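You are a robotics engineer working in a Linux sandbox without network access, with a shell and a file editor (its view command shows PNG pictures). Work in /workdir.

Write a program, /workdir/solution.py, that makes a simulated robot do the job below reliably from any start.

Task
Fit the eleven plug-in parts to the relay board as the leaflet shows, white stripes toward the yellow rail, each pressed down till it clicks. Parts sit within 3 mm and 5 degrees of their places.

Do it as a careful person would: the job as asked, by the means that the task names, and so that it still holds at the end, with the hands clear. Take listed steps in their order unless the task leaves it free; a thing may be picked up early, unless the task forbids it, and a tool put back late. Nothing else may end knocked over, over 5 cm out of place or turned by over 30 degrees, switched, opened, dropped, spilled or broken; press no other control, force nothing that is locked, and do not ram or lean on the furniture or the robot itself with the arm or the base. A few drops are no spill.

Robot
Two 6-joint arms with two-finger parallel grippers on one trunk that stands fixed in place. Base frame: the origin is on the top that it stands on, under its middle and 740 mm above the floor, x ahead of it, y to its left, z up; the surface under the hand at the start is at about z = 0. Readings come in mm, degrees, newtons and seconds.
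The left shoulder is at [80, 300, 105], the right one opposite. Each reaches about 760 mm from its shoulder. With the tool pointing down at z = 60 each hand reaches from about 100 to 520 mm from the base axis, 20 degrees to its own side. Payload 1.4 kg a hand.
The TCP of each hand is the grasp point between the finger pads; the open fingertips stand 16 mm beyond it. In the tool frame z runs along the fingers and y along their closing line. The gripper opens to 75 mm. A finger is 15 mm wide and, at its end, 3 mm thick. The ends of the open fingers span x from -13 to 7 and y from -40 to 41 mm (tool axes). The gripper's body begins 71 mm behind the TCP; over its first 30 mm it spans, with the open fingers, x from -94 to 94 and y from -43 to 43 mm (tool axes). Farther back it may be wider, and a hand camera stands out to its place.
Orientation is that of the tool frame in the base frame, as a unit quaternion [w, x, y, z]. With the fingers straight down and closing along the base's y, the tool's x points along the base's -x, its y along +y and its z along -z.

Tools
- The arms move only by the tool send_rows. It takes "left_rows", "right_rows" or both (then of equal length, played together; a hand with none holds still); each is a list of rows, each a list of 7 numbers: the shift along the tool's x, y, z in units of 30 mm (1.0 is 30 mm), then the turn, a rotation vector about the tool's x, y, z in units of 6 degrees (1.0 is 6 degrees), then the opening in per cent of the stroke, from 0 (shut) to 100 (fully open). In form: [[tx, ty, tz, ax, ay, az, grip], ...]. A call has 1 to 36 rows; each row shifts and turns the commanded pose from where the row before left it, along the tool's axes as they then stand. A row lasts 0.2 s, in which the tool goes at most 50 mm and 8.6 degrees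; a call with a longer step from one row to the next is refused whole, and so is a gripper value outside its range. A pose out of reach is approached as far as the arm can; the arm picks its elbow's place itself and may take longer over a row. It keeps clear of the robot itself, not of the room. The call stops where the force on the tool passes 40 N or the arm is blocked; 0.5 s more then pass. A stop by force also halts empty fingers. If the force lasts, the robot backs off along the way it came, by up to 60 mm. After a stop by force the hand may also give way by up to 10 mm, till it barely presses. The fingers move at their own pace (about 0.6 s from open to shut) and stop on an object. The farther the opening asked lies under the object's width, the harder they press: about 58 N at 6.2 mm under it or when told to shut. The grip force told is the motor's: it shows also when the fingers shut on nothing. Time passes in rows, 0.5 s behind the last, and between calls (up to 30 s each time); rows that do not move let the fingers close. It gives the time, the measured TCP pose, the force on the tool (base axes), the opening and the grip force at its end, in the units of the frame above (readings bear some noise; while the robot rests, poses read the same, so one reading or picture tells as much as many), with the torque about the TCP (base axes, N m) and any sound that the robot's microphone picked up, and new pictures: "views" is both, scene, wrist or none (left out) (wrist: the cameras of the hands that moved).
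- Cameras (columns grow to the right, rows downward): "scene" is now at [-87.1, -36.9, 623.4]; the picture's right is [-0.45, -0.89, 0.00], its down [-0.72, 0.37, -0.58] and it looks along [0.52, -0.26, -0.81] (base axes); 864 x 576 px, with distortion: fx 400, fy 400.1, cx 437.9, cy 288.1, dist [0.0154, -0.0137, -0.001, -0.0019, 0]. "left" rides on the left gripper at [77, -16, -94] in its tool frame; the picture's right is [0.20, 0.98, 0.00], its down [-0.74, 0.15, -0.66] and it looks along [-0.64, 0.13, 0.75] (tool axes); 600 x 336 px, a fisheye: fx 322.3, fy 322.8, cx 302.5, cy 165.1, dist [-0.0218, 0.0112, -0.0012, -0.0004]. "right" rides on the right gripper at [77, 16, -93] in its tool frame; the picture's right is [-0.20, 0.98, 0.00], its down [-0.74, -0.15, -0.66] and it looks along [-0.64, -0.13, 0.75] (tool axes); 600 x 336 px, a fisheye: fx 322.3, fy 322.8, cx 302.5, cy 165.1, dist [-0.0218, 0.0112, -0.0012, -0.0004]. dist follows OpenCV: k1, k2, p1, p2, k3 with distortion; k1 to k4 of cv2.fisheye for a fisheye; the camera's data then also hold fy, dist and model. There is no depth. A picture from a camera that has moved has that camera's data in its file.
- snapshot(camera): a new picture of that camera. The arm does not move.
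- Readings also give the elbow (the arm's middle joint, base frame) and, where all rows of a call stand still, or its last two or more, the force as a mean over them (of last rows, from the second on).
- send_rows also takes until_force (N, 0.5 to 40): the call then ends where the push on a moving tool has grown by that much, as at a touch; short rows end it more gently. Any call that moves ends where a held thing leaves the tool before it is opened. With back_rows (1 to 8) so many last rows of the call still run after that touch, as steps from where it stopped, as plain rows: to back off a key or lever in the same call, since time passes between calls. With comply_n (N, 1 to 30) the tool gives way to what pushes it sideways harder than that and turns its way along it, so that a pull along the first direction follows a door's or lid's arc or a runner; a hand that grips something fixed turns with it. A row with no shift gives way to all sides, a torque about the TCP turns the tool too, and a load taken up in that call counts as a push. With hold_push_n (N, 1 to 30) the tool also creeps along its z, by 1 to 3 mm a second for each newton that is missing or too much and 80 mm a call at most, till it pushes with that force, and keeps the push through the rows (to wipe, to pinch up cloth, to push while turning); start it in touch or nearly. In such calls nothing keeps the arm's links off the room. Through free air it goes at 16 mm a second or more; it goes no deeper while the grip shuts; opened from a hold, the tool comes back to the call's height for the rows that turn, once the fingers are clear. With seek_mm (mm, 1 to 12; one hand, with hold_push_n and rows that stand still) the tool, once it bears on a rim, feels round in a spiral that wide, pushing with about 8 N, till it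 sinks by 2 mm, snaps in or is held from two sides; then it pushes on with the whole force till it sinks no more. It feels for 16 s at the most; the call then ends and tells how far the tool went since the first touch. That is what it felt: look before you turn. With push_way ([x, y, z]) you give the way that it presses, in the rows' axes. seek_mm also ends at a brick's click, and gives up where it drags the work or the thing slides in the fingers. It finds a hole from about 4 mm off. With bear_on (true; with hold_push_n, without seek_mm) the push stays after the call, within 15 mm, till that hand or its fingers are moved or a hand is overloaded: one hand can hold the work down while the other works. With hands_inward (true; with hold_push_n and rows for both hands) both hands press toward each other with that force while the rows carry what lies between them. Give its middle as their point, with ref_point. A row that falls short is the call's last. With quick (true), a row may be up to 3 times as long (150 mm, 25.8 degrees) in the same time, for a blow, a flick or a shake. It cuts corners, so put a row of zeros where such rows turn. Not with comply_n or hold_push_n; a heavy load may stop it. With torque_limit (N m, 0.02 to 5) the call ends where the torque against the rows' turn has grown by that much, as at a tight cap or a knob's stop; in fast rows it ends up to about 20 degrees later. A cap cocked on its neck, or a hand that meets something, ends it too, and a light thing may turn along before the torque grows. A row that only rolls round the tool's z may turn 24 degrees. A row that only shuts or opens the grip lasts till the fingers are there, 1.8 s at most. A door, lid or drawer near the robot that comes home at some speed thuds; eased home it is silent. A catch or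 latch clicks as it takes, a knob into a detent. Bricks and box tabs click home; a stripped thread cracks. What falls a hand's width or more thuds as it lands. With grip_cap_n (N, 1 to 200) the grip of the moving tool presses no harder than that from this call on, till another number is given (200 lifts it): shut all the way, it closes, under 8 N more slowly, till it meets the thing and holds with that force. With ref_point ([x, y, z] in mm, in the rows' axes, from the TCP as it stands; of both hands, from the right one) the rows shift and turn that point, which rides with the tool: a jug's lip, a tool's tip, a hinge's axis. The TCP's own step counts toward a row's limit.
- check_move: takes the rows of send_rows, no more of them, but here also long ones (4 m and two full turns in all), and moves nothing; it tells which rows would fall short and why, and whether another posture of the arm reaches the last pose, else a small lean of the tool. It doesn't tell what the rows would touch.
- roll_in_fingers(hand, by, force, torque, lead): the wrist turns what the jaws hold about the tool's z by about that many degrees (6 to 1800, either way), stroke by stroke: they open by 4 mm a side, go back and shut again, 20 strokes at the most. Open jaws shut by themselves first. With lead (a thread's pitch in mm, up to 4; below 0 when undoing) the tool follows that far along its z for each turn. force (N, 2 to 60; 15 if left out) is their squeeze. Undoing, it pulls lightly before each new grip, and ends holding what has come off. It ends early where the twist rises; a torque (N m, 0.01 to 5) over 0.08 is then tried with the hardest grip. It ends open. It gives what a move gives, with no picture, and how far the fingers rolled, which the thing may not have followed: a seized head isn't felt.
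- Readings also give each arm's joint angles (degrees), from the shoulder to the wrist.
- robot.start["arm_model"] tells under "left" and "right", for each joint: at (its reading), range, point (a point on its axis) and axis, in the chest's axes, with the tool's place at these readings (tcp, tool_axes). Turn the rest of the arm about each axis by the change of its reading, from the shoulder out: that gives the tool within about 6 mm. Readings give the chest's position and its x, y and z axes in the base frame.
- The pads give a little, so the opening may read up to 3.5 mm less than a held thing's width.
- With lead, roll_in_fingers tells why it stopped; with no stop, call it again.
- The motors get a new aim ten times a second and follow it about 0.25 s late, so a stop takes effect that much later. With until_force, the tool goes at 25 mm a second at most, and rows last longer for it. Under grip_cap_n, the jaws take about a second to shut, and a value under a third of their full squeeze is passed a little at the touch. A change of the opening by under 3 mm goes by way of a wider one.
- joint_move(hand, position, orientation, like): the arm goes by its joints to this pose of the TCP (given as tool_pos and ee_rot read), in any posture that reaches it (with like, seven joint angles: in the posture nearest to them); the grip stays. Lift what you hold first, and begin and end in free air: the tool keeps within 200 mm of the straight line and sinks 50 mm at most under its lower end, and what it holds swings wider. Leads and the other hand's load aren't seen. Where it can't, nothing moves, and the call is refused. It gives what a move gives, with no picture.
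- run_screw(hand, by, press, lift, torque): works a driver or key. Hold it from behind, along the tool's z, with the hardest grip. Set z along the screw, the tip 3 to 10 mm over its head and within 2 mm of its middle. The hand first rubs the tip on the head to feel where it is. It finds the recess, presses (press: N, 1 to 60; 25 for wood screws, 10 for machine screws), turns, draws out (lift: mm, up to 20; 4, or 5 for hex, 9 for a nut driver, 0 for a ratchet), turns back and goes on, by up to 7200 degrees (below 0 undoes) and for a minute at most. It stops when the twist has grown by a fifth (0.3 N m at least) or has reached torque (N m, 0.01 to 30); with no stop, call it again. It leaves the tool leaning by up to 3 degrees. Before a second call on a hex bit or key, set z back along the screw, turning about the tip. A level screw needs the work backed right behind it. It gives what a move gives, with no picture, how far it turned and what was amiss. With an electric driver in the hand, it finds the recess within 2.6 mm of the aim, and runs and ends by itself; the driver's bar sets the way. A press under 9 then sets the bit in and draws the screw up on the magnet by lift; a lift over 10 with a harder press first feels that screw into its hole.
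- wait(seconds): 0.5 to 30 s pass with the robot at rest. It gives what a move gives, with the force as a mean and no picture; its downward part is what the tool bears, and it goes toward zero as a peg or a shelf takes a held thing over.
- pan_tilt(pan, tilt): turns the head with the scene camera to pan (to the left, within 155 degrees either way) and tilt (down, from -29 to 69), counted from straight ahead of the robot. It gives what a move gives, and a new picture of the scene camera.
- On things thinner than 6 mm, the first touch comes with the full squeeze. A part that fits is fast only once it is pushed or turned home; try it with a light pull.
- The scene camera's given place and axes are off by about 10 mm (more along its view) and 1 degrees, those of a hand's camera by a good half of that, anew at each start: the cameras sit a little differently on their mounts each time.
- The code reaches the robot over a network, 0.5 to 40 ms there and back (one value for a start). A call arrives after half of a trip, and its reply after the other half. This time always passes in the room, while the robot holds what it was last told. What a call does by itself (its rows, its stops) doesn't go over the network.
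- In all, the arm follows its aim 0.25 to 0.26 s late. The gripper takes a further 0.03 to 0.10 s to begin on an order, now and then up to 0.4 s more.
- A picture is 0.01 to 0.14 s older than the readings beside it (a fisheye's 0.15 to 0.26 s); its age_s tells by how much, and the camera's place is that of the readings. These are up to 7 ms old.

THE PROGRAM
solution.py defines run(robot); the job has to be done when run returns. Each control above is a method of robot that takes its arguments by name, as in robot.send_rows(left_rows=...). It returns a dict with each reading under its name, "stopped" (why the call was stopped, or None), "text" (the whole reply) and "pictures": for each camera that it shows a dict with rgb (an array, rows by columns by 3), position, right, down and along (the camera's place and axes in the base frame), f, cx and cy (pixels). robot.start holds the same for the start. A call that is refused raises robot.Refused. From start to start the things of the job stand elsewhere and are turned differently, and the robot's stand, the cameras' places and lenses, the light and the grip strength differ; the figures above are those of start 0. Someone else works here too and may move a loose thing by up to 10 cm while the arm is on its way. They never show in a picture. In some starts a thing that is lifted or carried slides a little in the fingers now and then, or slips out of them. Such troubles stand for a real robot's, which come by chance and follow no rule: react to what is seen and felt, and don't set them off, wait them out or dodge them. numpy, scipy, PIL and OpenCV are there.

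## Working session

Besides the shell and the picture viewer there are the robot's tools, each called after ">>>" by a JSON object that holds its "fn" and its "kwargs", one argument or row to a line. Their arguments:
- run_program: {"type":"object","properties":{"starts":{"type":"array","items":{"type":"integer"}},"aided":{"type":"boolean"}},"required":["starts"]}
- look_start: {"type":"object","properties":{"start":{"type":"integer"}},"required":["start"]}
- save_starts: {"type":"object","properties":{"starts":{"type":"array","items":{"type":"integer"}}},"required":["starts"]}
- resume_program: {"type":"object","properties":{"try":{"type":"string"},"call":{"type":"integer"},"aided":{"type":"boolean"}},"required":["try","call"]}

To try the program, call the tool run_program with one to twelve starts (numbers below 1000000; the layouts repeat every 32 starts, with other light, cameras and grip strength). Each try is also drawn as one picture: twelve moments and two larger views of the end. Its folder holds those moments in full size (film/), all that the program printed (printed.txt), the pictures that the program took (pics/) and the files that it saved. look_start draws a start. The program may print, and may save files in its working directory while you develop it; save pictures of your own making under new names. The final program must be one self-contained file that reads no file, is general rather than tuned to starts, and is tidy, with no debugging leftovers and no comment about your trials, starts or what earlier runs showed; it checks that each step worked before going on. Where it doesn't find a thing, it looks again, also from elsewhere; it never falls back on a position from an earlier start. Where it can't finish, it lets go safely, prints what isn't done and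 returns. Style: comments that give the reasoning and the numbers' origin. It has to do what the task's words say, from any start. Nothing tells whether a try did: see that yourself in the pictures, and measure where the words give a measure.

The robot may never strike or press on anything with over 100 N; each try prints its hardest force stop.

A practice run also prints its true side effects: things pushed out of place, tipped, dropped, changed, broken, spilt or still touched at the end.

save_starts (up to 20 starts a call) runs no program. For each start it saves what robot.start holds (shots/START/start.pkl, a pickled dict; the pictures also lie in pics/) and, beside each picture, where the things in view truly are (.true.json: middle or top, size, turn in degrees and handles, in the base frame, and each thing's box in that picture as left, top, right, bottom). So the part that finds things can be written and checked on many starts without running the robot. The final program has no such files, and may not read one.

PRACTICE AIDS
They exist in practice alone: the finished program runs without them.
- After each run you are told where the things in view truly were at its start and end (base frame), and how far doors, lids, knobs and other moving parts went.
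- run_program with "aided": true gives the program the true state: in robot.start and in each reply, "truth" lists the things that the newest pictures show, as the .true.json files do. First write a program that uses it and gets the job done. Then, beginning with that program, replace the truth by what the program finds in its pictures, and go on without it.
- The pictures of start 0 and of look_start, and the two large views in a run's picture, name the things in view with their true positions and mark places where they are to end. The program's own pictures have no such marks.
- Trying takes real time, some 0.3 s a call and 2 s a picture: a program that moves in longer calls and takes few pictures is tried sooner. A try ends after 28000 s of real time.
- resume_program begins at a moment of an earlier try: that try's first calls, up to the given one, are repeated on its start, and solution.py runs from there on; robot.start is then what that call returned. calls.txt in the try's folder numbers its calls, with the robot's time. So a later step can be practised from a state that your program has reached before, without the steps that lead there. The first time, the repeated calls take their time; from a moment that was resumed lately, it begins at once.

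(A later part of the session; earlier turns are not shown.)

```bash
cd /workdir; cat src/22_parts.py src/30_picture.py
```

```text
# Part frame: origin under the middle of the pins' ends, z up, the white stripe toward -y.
G = dict(rx=10.3, ry=13.5, rz0=6.5, rz1=38.00, rsx=9.12, rs0=-12.23, rs1=-6.96, rb=2.02, fx=14.38, fy=3.85, fz0=6.5, fz1=24.8, fcx=15.00, fcy=4.68, fz2=28.00, fbx=8.03, fbw=4.07, ux=20.00, uy=12.2, uz0=6.75, uz1=23.42, usx=18.08, us0=-12.0, us1=-7.37, ulx=12, ul0=-5.43, ul1=9.51, uz2=26.00, bx=10.3, by=14.00, bz0=7.01, bz1=18.35, bz2=31.00, br=9.86, bc=3.20, bsx=9.15, bs0=-12.93, bs1=-8.08, tx=-0.00, ty=7.10, tz0=9.88, tz1=26.00, tp0=-3.42, tp1=5.04, tpx=0, tr=1.09, tr1=6.75, tsx=-0.61, ts0=-6.83, ts1=-2.55, th=1.46, th0=12.51, th1=18.53, tc=2.83, tcr=1.9)


def stripe(half, ys, z):
    return box("white", span(0, half), ys, (z - 0.5, z + 0.1))


def relay_solids(colour, g=G):
    return ([box(colour, span(0, g["rx"]), span(0, g["ry"]), (g["rz0"], g["rz1"])), stripe(g["rsx"], (g["rs0"], g["rs1"]), g["rz1"])]
            + [box("metal", span(x, g["rb"]), span(y, 0.4), (0, 9)) for x, y, _ in SLOTS["K"]])


def fuse_solids(colour, g=G):
    return ([box(colour, span(0, g["fx"]), span(0, g["fy"]), (g["fz0"], g["fz1"])), box(colour, span(0, g["fcx"]), span(0, g["fcy"]), (g["fz1"], g["fz2"]))]
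            + [box("metal", span(x * g["fbx"], g["fbw"]), span(0, 0.4), (0, 9)) for x in (-1, 1)])


def processor_solids(g=G):
    return ([box("purple", span(0, g["ux"]), span(0, g["uy"]), (g["uz0"], g["uz1"])), stripe(g["usx"], (g["us0"], g["us1"]), g["uz1"]),
             box("metal", span(0, g["ulx"]), (g["ul0"], g["ul1"]), (g["uz1"] - 1, g["uz2"]))]
            + [box("pins", span(x, half - 0.6), span(y, 0.4), (0, 7)) for x, y, half in SLOTS["U"]])


def buzzer_solids(g=G):
    return ([box("black", span(0, g["bx"]), span(0, g["by"]), (g["bz0"], g["bz1"])), stripe(g["bsx"], (g["bs0"], g["bs1"]), g["bz1"]),
             cylinder("black", 0, g["bc"], g["br"], (g["bz1"] - 1, g["bz2"]), 20)]
            + [box("metal", span(x, 1.3), span(y, 0.4), (0, 7)) for x, y, _ in SLOTS["B"]])


def terminal_solids(ways, g=G):
    half = 2.5 * ways + g["tx"]
    solids = [box("green", span(0, half), span(0, g["ty"]), (g["tz0"], g["tz1"])), box("green", span(0, half + g["tpx"]), (g["tp0"], g["tp1"]), (0, g["tz0"])),
              box("green", span(0, g["tr"]), (g["tp1"], g["tr1"]), (0, g["tz0"])), stripe(half + g["tsx"], (g["ts0"], g["ts1"]), g["tz1"])]
    for x in 5 * np.arange(ways) - 2.5 * (ways - 1):
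        solids += [box("hole", span(x, g["th"]), (-g["ty"] - 0.1, -6), (g["th0"], g["th1"])),
                   cylinder("pins", x, g["tc"], g["tcr"], (g["tz1"] - 1, g["tz1"] + 0.1), 6)]
    return solids


def spread_directions(count):
    heights = 1 - (2 * np.arange(count) + 1) / count
    angles = np.arange(count) * np.pi * (3 - 5 ** 0.5)
    rings = np.sqrt(1 - heights ** 2)
    return np.c_[rings * np.cos(angles), rings * np.sin(angles), heights]


def axes_along(direction):
    """Some right-handed axes whose z is the given unit vector."""
    x = unit(np.cross([0.12, 0.99, 0.07], direction))
    return np.array([x, np.cross(direction, x), direction]).T


SIGHT_LINES = spread_directions(300)


class Kind:
    """A kind of part. A fuse has no stripe and fits either way round."""

    def __init__(self, name, colour, solids):
        self.name, self.colour, self.shape = name, colour, Shape(solids, 1.5)
        self.striped = any(material == "white" for material, _ in solids)

    def aspects(self):
        """Along each of SIGHT_LINES: 400 evenly spread points that show, taken from the part's
        middle, their materials, and the area that they cover together (mm2)."""
        shape, distance = self.shape, 170
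        spread = (np.arange(1, 801)[:, None] * [0.7548777, 0.5698403]) % 1
        points, materials, areas = [], [], []
        for line in SIGHT_LINES:
            axes, eye = axes_along(line), shape.middle - distance * line
            local = (shape.corners - eye) @ axes
            flat = local[:, :2] / local[:, 2:]
            rays = unit(np.c_[flat.min(0) + spread * np.ptp(flat, axis=0), np.ones(800)]) @ axes.T
            depth, face = shape.cast(eye, rays)
            hits = np.resize(np.flatnonzero(face >= 0), 400)
            points.append(eye + rays[hits] * depth[hits, None] - shape.middle)
            materials.append(shape.material[face[hits]])
            areas.append((face >= 0).mean() * np.ptp(flat, axis=0).prod() * distance ** 2)
        return np.array(points, np.float32), np.array(materials), np.array(areas)


KINDS = {kind.name: kind for kind in (
    Kind("buzzer", "black", buzzer_solids()), Kind("processor module", "purple", processor_solids()),
    *(Kind(f"{colour} fuse", colour, fuse_solids(colour)) for colour in ("red", "yellow")),
    *(Kind(f"{colour} relay", colour, relay_solids(colour)) for colour in ("blue", "orange")),
    *(Kind(f"{ways}-way terminal block", "green", terminal_solids(ways)) for ways in (3, 4, 6)))}
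# The leaflet's steps 2 to 5, in its order (step 1 shows the bare board).
STEPS = [{"BZ1": "buzzer", "U1": "processor module"},
         {"F1": "red fuse", "F2": "yellow fuse"},
         {"K1": "blue relay", "K2": "orange relay", "K3": "orange relay", "K4": "blue relay"},
         {"X1": "3-way terminal block", "X2": "6-way terminal block", "X3": "4-way terminal block"}]

# --------------------------------------------------------------------------- pictures

# Brightness, red against green and yellow against blue, weighted to like noise.
OPPONENT = np.array([[1 / 3, 1 / 3, 1 / 3], [0.9, -0.9, 0], [0.375, 0.375, -0.75]], np.float32)


def log_chroma(rgb):
    logs = np.log(np.asarray(rgb, np.float32) + 4)
    return np.stack([logs[..., 0] - logs[..., 1], logs[..., 2] - logs[..., 1]], -1)


class Picture:
    """A picture with its lens and its camera's pose; `fingers` are the bodies that hide it."""

    def __init__(self, data, arm=None):
        self.raw = data["rgb"]
        self.size = np.array(self.raw.shape[1::-1])
        self.fisheye = data["model"] == "fisheye"
        self.focal = np.array([data["f"], data["fy"]])
        self.centre = np.array([data["cx"], data["cy"]])
        self.distortion = np.array(data["dist"], float)
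        axes = np.array([data["right"], data["down"], data["along"]]).T
        self.pose = self.told = pose(Rotation.from_matrix(axes).as_matrix(), data["position"])
        self.camera, self.fingers, self.weighed = "scene", [], False
        if arm:
            self.camera, self.read, self.causes = arm.hand, arm.read, arm.causes(arm.read)
            self.finger_shape = finger_shape(round(arm.width, 1))

    @property
    def eye(self):
        return self.pose[:3, 3]

    def project(self, points):
        local = (np.asarray(points, float) - self.eye) @ self.pose[:3, :3]
        k = self.distortion
        if self.fisheye:
            radius = np.hypot(local[..., 0], local[..., 1]) + 1e-9
            angle = np.arctan2(radius, local[..., 2])
            a2 = angle * angle
            bent = angle * (1 + a2 * (k[0] + a2 * (k[1] + a2 * (k[2] + a2 * k[3]))))
            return local[..., :2] * (bent / radius)[..., None] * self.focal + self.centre
        x, y = np.moveaxis(local[..., :2] / np.maximum(local[..., 2:], 1e-3), -1, 0)
        r2 = np.minimum(x * x + y * y, 3)
        gain = 1 + r2 * (k[0] + r2 * (k[1] + r2 * k[4]))
        flat = np.stack([x * gain + 2 * k[2] * x * y + k[3] * (r2 + 2 * x * x),
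                         y * gain + 2 * k[3] * x * y + k[2] * (r2 + 2 * y * y)], -1)
        return flat * self.focal + self.centre

    def rays(self, pixels):
        pixels = np.asarray(pixels, float)
        matrix = np.array([[self.focal[0], 0, self.centre[0]],
                           [0, self.focal[1], self.centre[1]], [0, 0, 1]])
        undistort = cv2.fisheye.undistortPoints if self.fisheye else cv2.undistortPoints
        flat = undistort(np.ascontiguousarray(pixels.reshape(-1, 1, 2)), matrix, self.distortion)
        local = unit(np.c_[flat[:, 0], np.ones(len(flat))])
        return (local @ self.pose[:3, :3].T).reshape(*pixels.shape[:-1], 3)

    def on_level(self, pixels, z):
        rays = self.rays(pixels)
        return self.eye + rays * ((z - self.eye[2]) / np.minimum(rays[..., 2:], -1e-3))

    def shows(self, pixels, margin=0):
        return ((pixels >= margin) & (pixels <= self.size - 1 - margin)).all(-1)

    @staticmethod
    def sample(image, pixels, method=cv2.INTER_LINEAR):
        """Values of an image at an (n, m, 2) array of pixels."""
        return cv2.remap(image, pixels.astype(np.float32), None, method,
                         borderMode=cv2.BORDER_REPLICATE)

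    def bench_tint(self, points):
        """The commonest chroma at these points, most of which are on bare bench."""
        pixels = self.project(points[:, None])
        colours = self.sample(self.raw, pixels)[self.shows(pixels)]
        chroma = log_chroma(colours[colours.mean(1) > 65])
        # Colour casts move the bench by up to 0.2; the pink blocks and the board lie farther.
        chroma = chroma[np.abs(chroma - log_chroma(BENCH_COLOUR)).max(1) < 0.25]
        if len(chroma) < 30:
            return None
        tint = np.median(chroma, 0)
        for radius in (0.1, 0.05, 0.03):
            distance = np.linalg.norm(chroma - tint, axis=1)
            tint = np.median(chroma[distance <= max(radius, distance.min())], 0)
        return tint

    def balance(self, tint):
        """Scale the colours so that the bench gets BENCH_COLOUR. A camera keeps its tint, but
        sets its exposure anew for each picture."""
        few = self.raw[::4, ::4].reshape(-1, 3)
        bench = few[(np.linalg.norm(log_chroma(few) - tint, axis=1) < 0.05) & (few[:, 1] > 50)]
        level = np.percentile(bench[:, 1], 60) if len(bench) > 150 else 150.0
        seen = (level + 4) * np.exp([tint[0], 0, tint[1]]) - 4
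        self.rgb = self.raw * (BENCH_COLOUR / seen).astype(np.float32)
        self.features = cv2.GaussianBlur(self.rgb @ OPPONENT.T, (0, 0), 0.6)


# ------------------------------------------------------------- fitting shapes to edges

class Edges:
    """The edges of a body that a picture should show, with the step in colour across each."""

    def __init__(self, picture, shape, frame, others=(), outline_only=False):
        self.picture = picture
        bodies = [(shape, frame), *others, *picture.fingers]
        eye, pixel = picture.eye, 1 / picture.focal[0]
        points, ways = apply(frame, shape.edge_points), shape.edge_ways @ frame[:3, :3].T
        depth, rays = np.linalg.norm(points - eye, axis=1), unit(points - eye)
        across = np.cross(rays, ways)
        keep = np.flatnonzero(picture.shows(picture.project(points), 4)
                              & (np.linalg.norm(across, axis=1) > 0.25)
                              & (rays @ picture.pose[:3, 2] > 0.3))
        keep = keep[cast(bodies, eye, rays[keep])[0] > depth[keep] - 0.5]
        across = unit(across)

        def beside(offsets):
            fan = np.vstack([rays[keep] + across[keep] * (pixel * d) for d in offsets])
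            return [a.reshape(len(offsets), len(keep), *a.shape[1:]) for a in cast(bodies, eye, fan)]

        # A true edge has different surfaces on its two sides, the nearer one being the body's.
        reach, body, material, normal = beside((-0.1, 0.1))
        own = np.where(reach[0] < reach[1], body[0], body[1]) == 0
        differs = material[0] != material[1]
        if not outline_only:
            differs |= ((normal[0] * normal[1]).sum(1) < 0.8) | (np.abs(reach[0] - reach[1]) > 3)
        keep = keep[own & differs & (np.abs(reach.min(0) - depth[keep]) < 0.5)]
        # It can be measured if both sides stay even for 2.5 pixels and no finger is near.
        _, body, material, normal = beside((-2.5, -1, 1, 2.5, -4, 4))
        colour = (shaded(material.ravel(), normal.reshape(-1, 3)) @ OPPONENT.T).reshape(6, -1, 3)
        step = (colour[2] + colour[3] - colour[1] - colour[0]) / 2
        size = np.linalg.norm(step, axis=1)
        uneven = (np.linalg.norm(colour[0] - colour[1], axis=1)
                  + np.linalg.norm(colour[2] - colour[3], axis=1))
        good = (uneven < 0.5 * size + 1) & (size > 6) & ~(body > len(others)).any(0)
        self.index, self.step = keep[good], step[good]
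        self.crease = (material[1] == material[2])[good]
        self.local = shape.edge_points[self.index]
        points = points[self.index]
        pixels = picture.project(points)
        along = unit(picture.project(points + 0.2 * ways[self.index]) - pixels)
        self.normals = np.c_[-along[:, 1], along[:, 0]]
        outward = picture.project(points + 0.2 * across[self.index]) - pixels
        self.normals *= np.sign((outward * self.normals).sum(1))[:, None]

    def match(self, frame, reach):
        """Find each edge within `reach` pixels of where the pose puts it, and weigh the find."""
        pixels = self.picture.project(apply(frame, self.local))
        self.found, self.weight = pixels, np.zeros(len(pixels))
        if not len(pixels):
            return
        offsets = np.arange(-reach - 1.5, reach + 1.51, 0.5)
        line = pixels[:, None] + offsets[:, None] * self.normals[:, None]
        along = (self.normals[:, ::-1] * [1, -1])[:, None]
        profile = sum(Picture.sample(self.picture.features, line + d * along, cv2.INTER_CUBIC)
                      for d in (-1.2, 0, 1.2)) / 3
        slope, offsets = profile[:, 4:] - profile[:, :-4], offsets[2:-2]
        size = np.linalg.norm(self.step, axis=1)
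        rise = np.einsum("ijk,ik->ij", slope, unit(self.step))
        # Which of two faces of one material is the brighter depends on the lamps.
        rise = np.where(self.crease[:, None], np.maximum(rise, -0.5 * rise), rise)
        score = rise * np.clip(rise / (np.linalg.norm(slope, axis=2) + 1e-6), 0, 1) ** 2
        inner = score[:, 1:-1]
        peaks = np.where((inner >= score[:, :-2]) & (inner > score[:, 2:]), inner, 0)
        merit = np.minimum(peaks / (0.45 * size[:, None]), 1) + 1e-4 * peaks
        best = (merit * np.exp(-0.7 * (offsets[1:-1] / reach) ** 2)).argmax(1)
        rows = np.arange(len(best))
        before, top, after = (rise[rows, best + k] for k in range(3))
        vertex = np.clip(0.5 * (before - after) / np.minimum(before - 2 * top + after, -1e-6), -1, 1)
        self.found = pixels + (offsets[best + 1] + 0.5 * vertex)[:, None] * self.normals
        strength = peaks[rows, best]
        self.weight = np.clip((strength - 2) / 14, 0, 1) * np.clip(strength / (0.25 * size), 0, 1)

    def misses(self, frame):
        """How far the edges found lie from those of the pose, in pixels."""
        return ((self.found - self.picture.project(apply(frame, self.local))) * self.normals).sum(1)

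    def slopes(self, frame, pivot):
        """Pixels that each edge moves for each part of a twist about the pivot."""
        points = apply(frame, self.local)
        moved = self.picture.project(points + 0.01 * np.eye(3)[:, None])
        gradient = ((moved - self.picture.project(points)) * self.normals).sum(2).T / 0.01
        return np.c_[gradient, np.cross(points - pivot, gradient)]


class Fit:
    """The pose of a shape that agrees best with the edges in the pictures and with a prior."""

    # Neighbouring edge points share their errors, so each counts as if good to one pixel only.
    PIXEL_ERROR = 1.0

    def __init__(self, pictures, shape, start, prior, reaches, others=(), pivot=None,
                 expected=None, outline_only=False):
        expected = start if expected is None else expected
        self.pivot = apply(expected, shape.middle) if pivot is None else pivot
        self.pose, made_at = start, None
        for reach in reaches:
            moved = np.inf if made_at is None else np.abs(
                apply(self.pose, shape.corners) - apply(made_at, shape.corners)).max()
            if moved > 1.5:
                made_at = self.pose
                self.edges = [Edges(p, shape, self.pose, others, outline_only) for p in pictures]
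            for edges in self.edges:
                edges.match(self.pose, reach)
            weight = np.concatenate([edges.weight for edges in self.edges])
            miss = np.concatenate([edges.misses(self.pose) for edges in self.edges])
            slopes = np.vstack([edges.slopes(self.pose, self.pivot) for edges in self.edges])
            pull = prior @ twist_between(self.pose, expected, self.pivot)
            twist = np.zeros(6)
            for scale in (0.6, 0.4, 0.25, 0.2, 0.2):
                trust = weight / (1 + ((miss - slopes @ twist) / (scale * reach + 0.5)) ** 2) ** 2
                weighted = slopes.T * (trust / self.PIXEL_ERROR ** 2)
                self.information = weighted @ slopes
                twist = np.linalg.solve(self.information + prior, weighted @ miss + pull)
            self.pose = twisted(self.pose, twist, self.pivot)
        self.pull = weighted @ (miss - slopes @ twist)
        close = weight * np.exp(-0.5 * ((miss - slopes @ twist) / 0.8) ** 2)
        due = np.concatenate([np.where(edges.crease, 0.3, 1) for edges in self.edges])
        self.matched = (close * due).sum()
        self.share = self.matched / max(due.sum(), 1)
```

```bash
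cd /workdir; cat src/40_arm.py src/44_survey.py src/46_room.py
```

```text
# ---------------------------------------------------------------------------- the arms
# A posture is six angles: heading, shoulder, elbow, wrist pitch, wrist yaw (0 is straight)
# and roll. The lengths are those of robot.start["arm_model"], the same for both arms.

BASES = {"left": np.array([60.0, 300.0, 0.0]), "right": np.array([60.0, -300.0, 0.0])}
SHOULDER_OUT, SHOULDER_UP = 20.4, 104.7
UPPER_ARM, FOREARM, CROOK, WRIST_LINK = 264.0, 251.9, 13.77, 73.65
WRIST_TO_TCP = np.array([44.0, 0.0, 166.4])
# The joints' ranges; the elbow ends where the arm is straight.
JOINT_LOW = np.array([-148.0, -88.0, CROOK, -88.0, -88.0, -118.0])
JOINT_HIGH = np.array([148.0, 118.0, 175.0, 88.0, 88.0, 118.0])
STROKE = 75.0
# The hand cameras as drawn: place, and the picture's right and line of sight, in tool axes.
MOUNTS = {"left": ((77.45, -16.2, -93.8), (0.2026, 0.9793, -0.0004), (-0.6432, 0.1334, 0.754)),
          "right": ((77.42, 16.09, -93.74), (-0.2029, 0.9792, 0.0), (-0.643, -0.1332, 0.7542))}


def drawn_mount(hand):
    place, right, along = MOUNTS[hand]
    axes = np.array([right, np.cross(along, right), along]).T
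    return pose(Rotation.from_matrix(axes).as_matrix(), place)


def arm_plane(heading):
    """Outward and leftward unit vectors for headings in radians, given as a column."""
    zero = np.zeros_like(heading)
    return (np.concatenate([np.cos(heading), np.sin(heading), zero], -1),
            np.concatenate([-np.sin(heading), np.cos(heading), zero], -1))


def chain(hand, postures):
    """Tool poses, a point on each joint's axis, and these axes, for any array of postures."""
    heading, shoulder, elbow, pitch, yaw, roll = np.moveaxis(np.radians(postures)[..., None], -2, 0)
    out, left = arm_plane(heading)

    def way(lean):
        return out * np.sin(lean) + UP * np.cos(lean)

    lean = shoulder + elbow + pitch
    links = [BASES[hand] + 0 * out, SHOULDER_OUT * out + SHOULDER_UP * UP, UPPER_ARM * way(shoulder),
             FOREARM * way(shoulder + elbow - np.radians(CROOK)), WRIST_LINK * way(lean), 0 * out]
    joints = np.cumsum(np.stack(links, -2), -2)
    across, z = way(lean + np.pi / 2), way(lean) * np.cos(yaw) - left * np.sin(yaw)
    x = across * np.cos(roll) + np.cross(z, across) * np.sin(roll)
    tools = np.tile(np.eye(4), (*x.shape[:-1], 1, 1))
    tools[..., :3, :3] = np.stack([x, np.cross(z, x), z], -1)
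    tools[..., :3, 3] = joints[..., 5, :] + tools[..., :3, :3] @ WRIST_TO_TCP
    return tools, joints, np.stack([UP + 0 * out, left, left, left, across, z], -2)


def postures_for(hand, tools):
    """The postures that give these tool poses; out of reach the elbow comes out below its range."""
    x, z = tools[..., :3, 0], tools[..., :3, 2]
    wrist = tools[..., :3, 3] - tools[..., :3, :3] @ WRIST_TO_TCP - BASES[hand]
    heading = np.arctan2(wrist[..., 1], wrist[..., 0])
    out, left = arm_plane(heading[..., None])
    yaw = np.arcsin(np.clip(-(z * left).sum(-1), -1, 1))
    lean = np.arctan2((z * out).sum(-1), z[..., 2]) % (2 * np.pi)
    across = out * np.cos(lean)[..., None] - UP * np.sin(lean)[..., None]
    roll = np.arctan2((x * np.cross(z, across)).sum(-1), (x * across).sum(-1))
    far = (wrist * out).sum(-1) - SHOULDER_OUT - WRIST_LINK * np.sin(lean)
    high = wrist[..., 2] - SHOULDER_UP - WRIST_LINK * np.cos(lean)
    cosine = (far ** 2 + high ** 2 - UPPER_ARM ** 2 - FOREARM ** 2) / (2 * UPPER_ARM * FOREARM)
    bend = np.arccos(np.clip(cosine, -1, 1))
    shoulder = np.arctan2(far, high) - np.arctan2(FOREARM * np.sin(bend),
                                                  UPPER_ARM + FOREARM * np.cos(bend))
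    elbow = bend + np.radians(CROOK) - np.maximum(cosine - 1, 0)
    return np.degrees(np.stack([heading, shoulder, elbow, lean - shoulder - elbow, yaw, roll], -1))


def gravity_torques(hand, postures):
    """Rough joint torques in N m, from masses of 1.3, 1, 0.5 and 0.9 kg along the arm."""
    tools, joints, axes = chain(hand, postures)
    gripper = joints[..., 5, :] + 56 * tools[..., :3, 2]
    torques = np.zeros(np.shape(postures))
    for place, mass, carried_by in ((joints[..., 2, :], 1.3, 2), (joints[..., 3, :], 1.0, 3),
                                    (joints[..., 4, :], 0.5, 4), (gripper, 0.9, 6)):
        moments = np.cross(place[..., None, :] - joints, -0.00981 * mass * UP)
        torques[..., :carried_by] += (moments * axes).sum(-1)[..., :carried_by]
    return torques


class Arm:
    """One arm. Its methods take and give true poses: `errors` tells how far each joint truly
    stands from its reading, as an offset, a give under gravity and a play."""

    ROW_SHIFT, ROW_TURN = 40.0, 7.5     # under the 50 mm and 8.6 degrees that a row may have

    def __init__(self, robot, hand):
        self.robot, self.hand, self.base = robot, hand, BASES[hand]
        self.errors = np.zeros((3, 6))
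        self.play, self.read = np.zeros(6), None
        self.take(robot.start)
        self.opening = STROKE

    def take(self, reply):
        """Note a reply's readings. The TCP is told more finely than the angles, so it trims them."""
        mirror = -1 if self.hand == "left" else 1
        read = np.delete(reply[self.hand + "_joint angles"], 2) - [0, 0, 0, 0, 90, 0]
        read *= [mirror, 1, 1, 1, mirror, mirror]
        tool, joints, axes = chain(self.hand, read)
        levers = np.radians(np.cross(axes, tool[:3, 3] - joints)).T
        miss = reply[self.hand + "_tool_pos"] - tool[:3, 3]
        read += levers.T @ np.linalg.solve(levers @ levers.T + 4 * np.eye(3), miss)
        if self.read is not None:
            self.play = np.clip(self.play + (read - self.read) / 0.15, -1, 1)
        self.read, self.reply = read, reply
        self.width = reply[self.hand + "_width"]
        self.force = np.array(reply[self.hand + "_ft_force"])

    def causes(self, read):
        """What each row of `errors` is multiplied by at these readings."""
        ones = np.ones(np.shape(read))
        return np.stack([ones, gravity_torques(self.hand, read), ones * self.play], -2)

    def readings_for(self, postures):
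        rough = postures - self.errors[0]
        return postures - (self.errors * self.causes(rough)).sum(-2)

    @property
    def posture(self):
        return self.read + (self.errors * self.causes(self.read)).sum(0)

    @property
    def tool(self):
        return chain(self.hand, self.posture)[0]

    def spare(self, postures):
        """Degrees that are left to the nearest end of a joint's range."""
        read = postures - self.errors[0]
        return np.minimum(read - JOINT_LOW, JOINT_HIGH - read).min(-1)

    def send(self, postures, opening=None, rest=0, **options):
        """One row to each posture, then `rest` still rows. True if all of them were played."""
        self.opening = self.opening if opening is None else float(np.clip(opening, 0, STROKE))
        grip = 100 * self.opening / STROKE
        read = self.readings_for(np.vstack([self.posture, *postures]))
        tools = chain(self.hand, read)[0]
        rows = []
        for before, after in zip(tools, tools[1:]):
            step = inverse(before) @ after
            rows.append([*step[:3, 3] / 30, *np.degrees(rotvec_of(step[:3, :3])) / 6, grip])
        rows = np.array(rows + [[0, 0, 0, 0, 0, 0, grip]] * rest).tolist()
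        for first in range(0, len(rows), 36):
            self.take(self.robot.send_rows(**{self.hand + "_rows": rows[first:first + 36]}, **options))
            if self.reply["stopped"] or any("out of reach" in key for key in self.reply):
                return False
        return True

    def paced(self, path, longest=ROW_SHIFT):
        """The fewest postures along path(0..1) whose steps each fit into a row."""
        for count in itertools.count(1):
            postures = path(np.linspace(0, 1, count + 1)[:, None])
            tools = chain(self.hand, postures)[0]
            shifts = np.linalg.norm(np.diff(tools[:, :3, 3], axis=0), axis=1)
            cosines = ((tools[1:, :3, :3] * tools[:-1, :3, :3]).sum((1, 2)) - 1) / 2
            if shifts.max() <= longest and cosines.min() >= np.cos(np.radians(self.ROW_TURN)):
                return list(postures[1:])

    def swing(self, stations, **options):
        """Go by the joints through these postures."""
        stations = [self.posture, *stations]
        return self.send([posture for a, b in zip(stations, stations[1:])
                          for posture in self.paced(lambda s, a=a, b=b: a + s * (b - a))], **options)

    def slide(self, target, longest=ROW_SHIFT, **options):
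        """Go to a tool pose in a straight line."""
        start = self.tool
        twist = twist_between(start, target, start[:3, 3])

        def line(shares):
            tools = np.array([twisted(start, share * twist, start[:3, 3]) for share in shares])
            return postures_for(self.hand, tools)

        return self.send(self.paced(line, longest), **options)

    def settle(self, target, within):
        """The soft joints stop a little short; add what is missing till it is small."""
        for _ in range(4):
            miss = twist_between(self.tool, target, target[:3, 3])
            if np.linalg.norm(miss * [1, 1, 1, 50, 50, 50]) < within:
                break
            self.slide(target, rest=1)

# ------------------------------------------------------------------------ calibration

class Thing:
    """Something whose pose is known to within `doubt` mm. `resting` things stand flat, at their
    present height."""

    def __init__(self, kind, shape, frame, resting=True, doubt=0.0):
        self.kind, self.shape, self.resting, self.doubt = kind, shape, resting, doubt
        self.pose = self.first_pose = frame

    @property
    def middle(self):
        return apply(self.pose, self.shape.middle)

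    @property
    def body(self):
        return self.shape, self.pose

    def prior(self, shift, angle, height, tilt):
        """Stiffness of the pose; `height` and `tilt` count for a resting thing only."""
        if self.resting:
            return stiffness([shift, shift, height], [tilt, tilt, angle])
        return stiffness(shift, angle)


def lever(arm_length):
    """Turns a twist about one point into the twist about a point this far from it."""
    matrix = np.eye(6)
    matrix[:3, 3:] = np.cross(np.eye(3), arm_length).T
    return matrix


class Survey:
    """Finds the joints' errors, the cameras' true mounts and the things' poses that together
    explain all pictures best (least squares). It gets better with every thing looked at."""

    # Spread of the joints' offsets (degrees), give (degrees per N m) and play (degrees).
    JOINT_SPREAD = np.array([[2.5] * 6, [1e-3, 0.1, 0.15, 0.3, 0.3, 1e-3], [0.1] * 6])
    # What is left unexplained in a camera's pose, in mm and degrees.
    UNEXPLAINED = np.linalg.inv(stiffness(0.4, 0.1))

    def __init__(self, arms):
        self.arms, self.sightings = arms, []
        # For each camera: the twist of its mount, in its own axes.
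        self.mounts = {name: np.zeros(6) for name in ("left", "right", "scene")}

    def mount(self, camera):
        drawn = drawn_mount(camera) if camera in self.arms else np.eye(4)
        return drawn @ pose(turn(self.mounts[camera][3:]), self.mounts[camera][:3])

    def place(self, picture):
        """Give a picture the pose that the calibration now tells for it."""
        if picture.camera not in self.arms:
            picture.pose = picture.told @ self.mount("scene")
            return
        posture = picture.read + (self.arms[picture.camera].errors * picture.causes).sum(0)
        picture.tool, picture.joints, picture.axes = chain(picture.camera, posture)
        picture.pose = picture.tool @ self.mount(picture.camera)
        picture.fingers = [(picture.finger_shape, picture.tool)]

    def add(self, picture, fit, thing=None):
        """Note a fit in one picture, in the camera's axes. Without a thing it is of the fingers."""
        axes = np.kron(np.eye(2), picture.pose[:3, :3])
        information, pull = axes.T @ fit.information @ axes, axes.T @ fit.pull
        pivot = apply(inverse(picture.pose), fit.pivot)
        spread = lever(pivot) @ self.UNEXPLAINED @ lever(pivot).T
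        softening = np.linalg.inv(np.eye(6) + information @ spread)
        self.sightings.append((picture, thing, inverse(picture.pose) @ fit.pose, pivot,
                               softening @ information, softening @ pull))

    def solve(self, rounds=2):
        things = list(dict.fromkeys(thing for _, thing, *_ in self.sightings if thing))
        mount_at = {name: 6 * i for i, name in enumerate(self.mounts)}
        arm_at = {name: 18 + 18 * i for i, name in enumerate(self.arms)}
        thing_at = {thing: 54 + 6 * i for i, thing in enumerate(things)}
        # The task gives the cameras' errors: 10 mm and 1 degree, about half that on a hand.
        priors = np.concatenate(
            [np.diag(stiffness(4, 0.5))] * 2 + [np.diag(stiffness([10, 10, 20], 1))]
            + [self.JOINT_SPREAD.ravel() ** -2] * 2
            + [np.diag(thing.prior(100, 30, 0.2, 0.2)) for thing in things])
        for _ in range(rounds):
            now = np.concatenate(
                [*self.mounts.values()] + [arm.errors.ravel() for arm in self.arms.values()]
                + [twist_between(t.first_pose, t.pose, t.middle) for t in things])
            matrix, vector = np.diag(priors), -priors * now
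            self.strains = []
            for picture, thing, relative, pivot, information, pull in self.sightings:
                self.place(picture)
                columns = [mount_at[picture.camera] + np.arange(6)]
                slopes = [-lever(pivot)]
                if thing:
                    to_camera = np.kron(np.eye(2), picture.pose[:3, :3].T)
                    point = apply(picture.pose, pivot)
                    columns.append(thing_at[thing] + np.arange(6))
                    slopes.append(to_camera @ lever(point - thing.middle))
                    if picture.camera in self.arms:
                        swings = np.c_[np.cross(picture.axes, point - picture.joints), picture.axes]
                        columns.append(arm_at[picture.camera] + np.arange(18))
                        slopes += [-to_camera @ np.radians(swings.T) * cause for cause in picture.causes]
                predicted = inverse(picture.pose) @ (thing.pose if thing else picture.tool)
                miss = twist_between(predicted, relative, pivot)
                columns, slopes = np.concatenate(columns), np.hstack(slopes)
                # A fit that has gone wrong disagrees with all the others, and is weighed down.
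                self.strains.append(miss @ information @ miss)
                trust = 1 / (1 + self.strains[-1] / 40) if picture.weighed else 1
                matrix[np.ix_(columns, columns)] += trust * slopes.T @ information @ slopes
                vector[columns] += trust * slopes.T @ (information @ miss + pull)
            step = np.linalg.solve(matrix, vector)
            for name, at in mount_at.items():
                self.mounts[name] = self.mounts[name] + step[at:at + 6]
            for name, at in arm_at.items():
                self.arms[name].errors = self.arms[name].errors + step[at:at + 18].reshape(3, 6)
            for thing, at in thing_at.items():
                thing.pose = twisted(thing.pose, step[at:at + 6], thing.middle)
        for picture, *_ in self.sightings:
            picture.weighed = True
            self.place(picture)

# ------------------------------------------------------------------- keeping clear

def finger_spheres(opening):
    """Rows of x, y, z, radius in the tool frame that fill both fingers."""
    sections = np.array(FINGER_SECTIONS[::-1])
    spheres = []
    for z in (FINGERTIP - 1.5, 10, 5, -1, -8, -16, -26, -37, -50, -62):
        back, front, inner, outer = (np.interp(z, sections[:, 0], c) for c in sections.T[1:])
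        radius = (outer - inner) / 2
        count = max(3, int((front - back) / (2 * radius + 1)) + 1)
        spheres += [(x, side * (opening + inner + outer) / 2, z, radius) for side in (-1, 1)
                    for x in np.linspace(back + radius, front - radius, count)]
    return np.array(spheres)


def palm_spheres(hand):
    """The gripper's rail plate and motor, and the camera on its rod."""
    side = -1 if hand == "left" else 1
    plate = [(x, y, -79, 10) for x in np.linspace(-84, -4, 5) for y in np.linspace(-35, 35, 5)]
    motor = [(-44, 0, z, 36) for z in (-112, -140, -168)] + [(-84, 0, -100, 18)]
    rod = [(-20 + 100 * s, side * 18 * s, -125 + 12 * s, 8) for s in np.linspace(0.2, 0.9, 5)]
    return np.array(plate + motor + rod + [(88, side * 18, -107, 19)], float)


def shape_spheres(shape, frame):
    """Points on a part's edges, to stand for it while it is carried."""
    ticks = [np.linspace(a, b, 5) for a, b in zip(shape.low, shape.high)]
    grid = np.array(list(itertools.product(*ticks)))
    rim = grid[((grid == shape.low) | (grid == shape.high)).sum(1) >= 2]
    nearest = np.linalg.norm(rim[:, None] - shape.corners, axis=2).argmin(1)
    points = np.where(shape.distance(rim)[:, None] < 0.5, rim, shape.corners[nearest])
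    points = np.unique(apply(frame, points).round(2), axis=0)
    return np.c_[points, np.zeros(len(points))]


def link_spheres(joints):
    """Centres and radii of spheres along the upper arm, the forearm and the wrist."""
    shares = np.array([0.3, 0.5, 0.7, 0.85, 1])[:, None]
    centres = [joints[..., i:i + 1, :] * (1 - shares) + joints[..., i + 1:i + 2, :] * shares
               for i in (1, 2)] + [joints[..., 4:5, :]]
    return np.concatenate(centres, -2), np.array([38] * 4 + [50] + [42] * 5 + [45.0])


class Block:
    """An obstacle: a box, swollen by a radius and by the doubt about its place."""

    def __init__(self, frame, low, high, swell=0.0):
        self.axes, self.swell = frame[:3, :3], swell
        self.middle = apply(frame, (np.array(low) + high) / 2)
        self.half = (np.array(high) - low) / 2

    def distance(self, points):
        beyond = np.abs((points - self.middle) @ self.axes) - self.half
        outside = np.sqrt((np.maximum(beyond, 0) ** 2).sum(-1))
        return outside + np.minimum(beyond.max(-1), 0) - self.swell


def post(x, y, radius, top):
    return Block(pose(position=(x, y, 0)), (0, 0, -100), (0, 0, top - radius), radius)


def gaps(blocks, centres, radii, most):
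    """For each row of spheres, the smallest gap to a block; gaps over `most` read as `most`."""
    result = np.full(len(centres), float(most))
    if len(centres):
        middles = centres.mean(1)
        reach = (np.linalg.norm(centres[0] - middles[0], axis=1) + radii).max() + most
        for block in blocks:
            near = np.flatnonzero(block.distance(middles) < reach)
            if len(near):
                result[near] = np.minimum(result[near], (block.distance(centres[near]) - radii).min(1))
    return result


def carried(tools, spheres):
    return spheres[:, :3] @ np.swapaxes(tools[..., :3, :3], -1, -2) + tools[..., None, :3, 3]


class Room:
    """What one arm has to keep clear of: the bench, the given blocks, and the arm itself."""

    # The fingertips may come close to things, as they are where the camera is most exact; the
    # rest of the hand and the arm keep this much more distance.
    PALM_MARGIN, ARM_MARGIN, FAR = 3.0, 10.0, 30.0

    def __init__(self, arm, blocks):
        self.arm, self.blocks = arm, blocks
        self.palm = palm_spheres(arm.hand)
        self.own_base = post(*arm.base[:2], 48, 165)

    def gap(self, tools, spheres, bench=True):
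        centres = carried(tools, spheres)
        result = gaps(self.blocks + [self.own_base], centres, spheres[:, 3], self.FAR)
        return np.minimum(result, (centres[..., 2] - spheres[:, 3]).min(1)) if bench else result

    def clearance(self, postures, opening, load=None):
        """The smallest gap in each posture; `load` are the spheres of a part in the fingers."""
        tools, joints, _ = chain(self.arm.hand, postures)
        fingers = finger_spheres(opening)
        result = self.gap(tools, fingers if load is None else np.vstack([fingers, load]))
        palm = carried(tools, self.palm)
        upper = (joints[:, 2] - joints[:, 1])[:, None]
        offsets = palm - joints[:, None, 1]
        share = np.clip((offsets * upper).sum(-1, keepdims=True) / UPPER_ARM ** 2, 0, 1)
        own = (np.linalg.norm(offsets - share * upper, axis=-1) - 38 - self.palm[:, 3]).min(1)
        result = np.minimum(result, np.minimum(self.gap(tools, self.palm), own) - self.PALM_MARGIN)
        links, radii = link_spheres(joints)
        for block in self.blocks:
            if block.middle[2] + np.abs(block.axes[2]) @ block.half + block.swell > 40:
                result = np.minimum(result, (block.distance(links) - radii).min(1) - self.ARM_MARGIN)
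        return result

    def route(self, start, goal, opening, load=None, margin=14.0):
        """Postures to swing through from start to goal, or None. Near its ends the way may be
        as tight as the ends are. The stations tried are the ends, raised and drawn back."""
        stations = [start, goal]
        for end in (start, goal):
            drawn_back = np.r_[end[0], -15, 100, 60, 0, end[5]]
            stations += [end - [0, lift, 0, 0, 0, 0] for lift in (5, 12, 25)]
            stations += [(end + drawn_back) / 2 - [0, 8, 0, 0, 0, 0], drawn_back,
                         drawn_back * [1, 1, 1, 1, 1, 0]]
        stations = np.array(stations)
        at_stations = self.clearance(stations, opening, load)
        tcps = chain(self.arm.hand, stations)[0][:, :3, 3]
        lengths = np.linalg.norm((stations[:, None] - stations) * [1, 1, 1, 0.5, 0.5, 0.3], axis=2) + 4

        def is_free(i, j):
            count = int(lengths[i, j] / 1.5) + 2
            postures = np.linspace(stations[i], stations[j], count)
            places = chain(self.arm.hand, postures)[0][:, :3, 3]
            gone = np.linalg.norm(places[:, None] - tcps[:2], axis=2)
            wanted = np.minimum((at_stations[:2] - 1 + 0.15 * gone).min(1), margin)
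            return (self.clearance(postures, opening, load) >= wanted).all()

        queue, done = [(0.0, [0])], set()
        while queue:
            length, way = heapq.heappop(queue)
            if way[-1] in done or (len(way) > 1 and not is_free(*way[-2:])):
                continue
            if way[-1] == 1:
                return list(stations[way[1:]])
            done.add(way[-1])
            for station in set(range(len(stations))) - done:
                if station == 1 or self.arm.spare(stations[station]) > 2:
                    heapq.heappush(queue, (length + lengths[way[-1], station], way + [station]))
        return None
```

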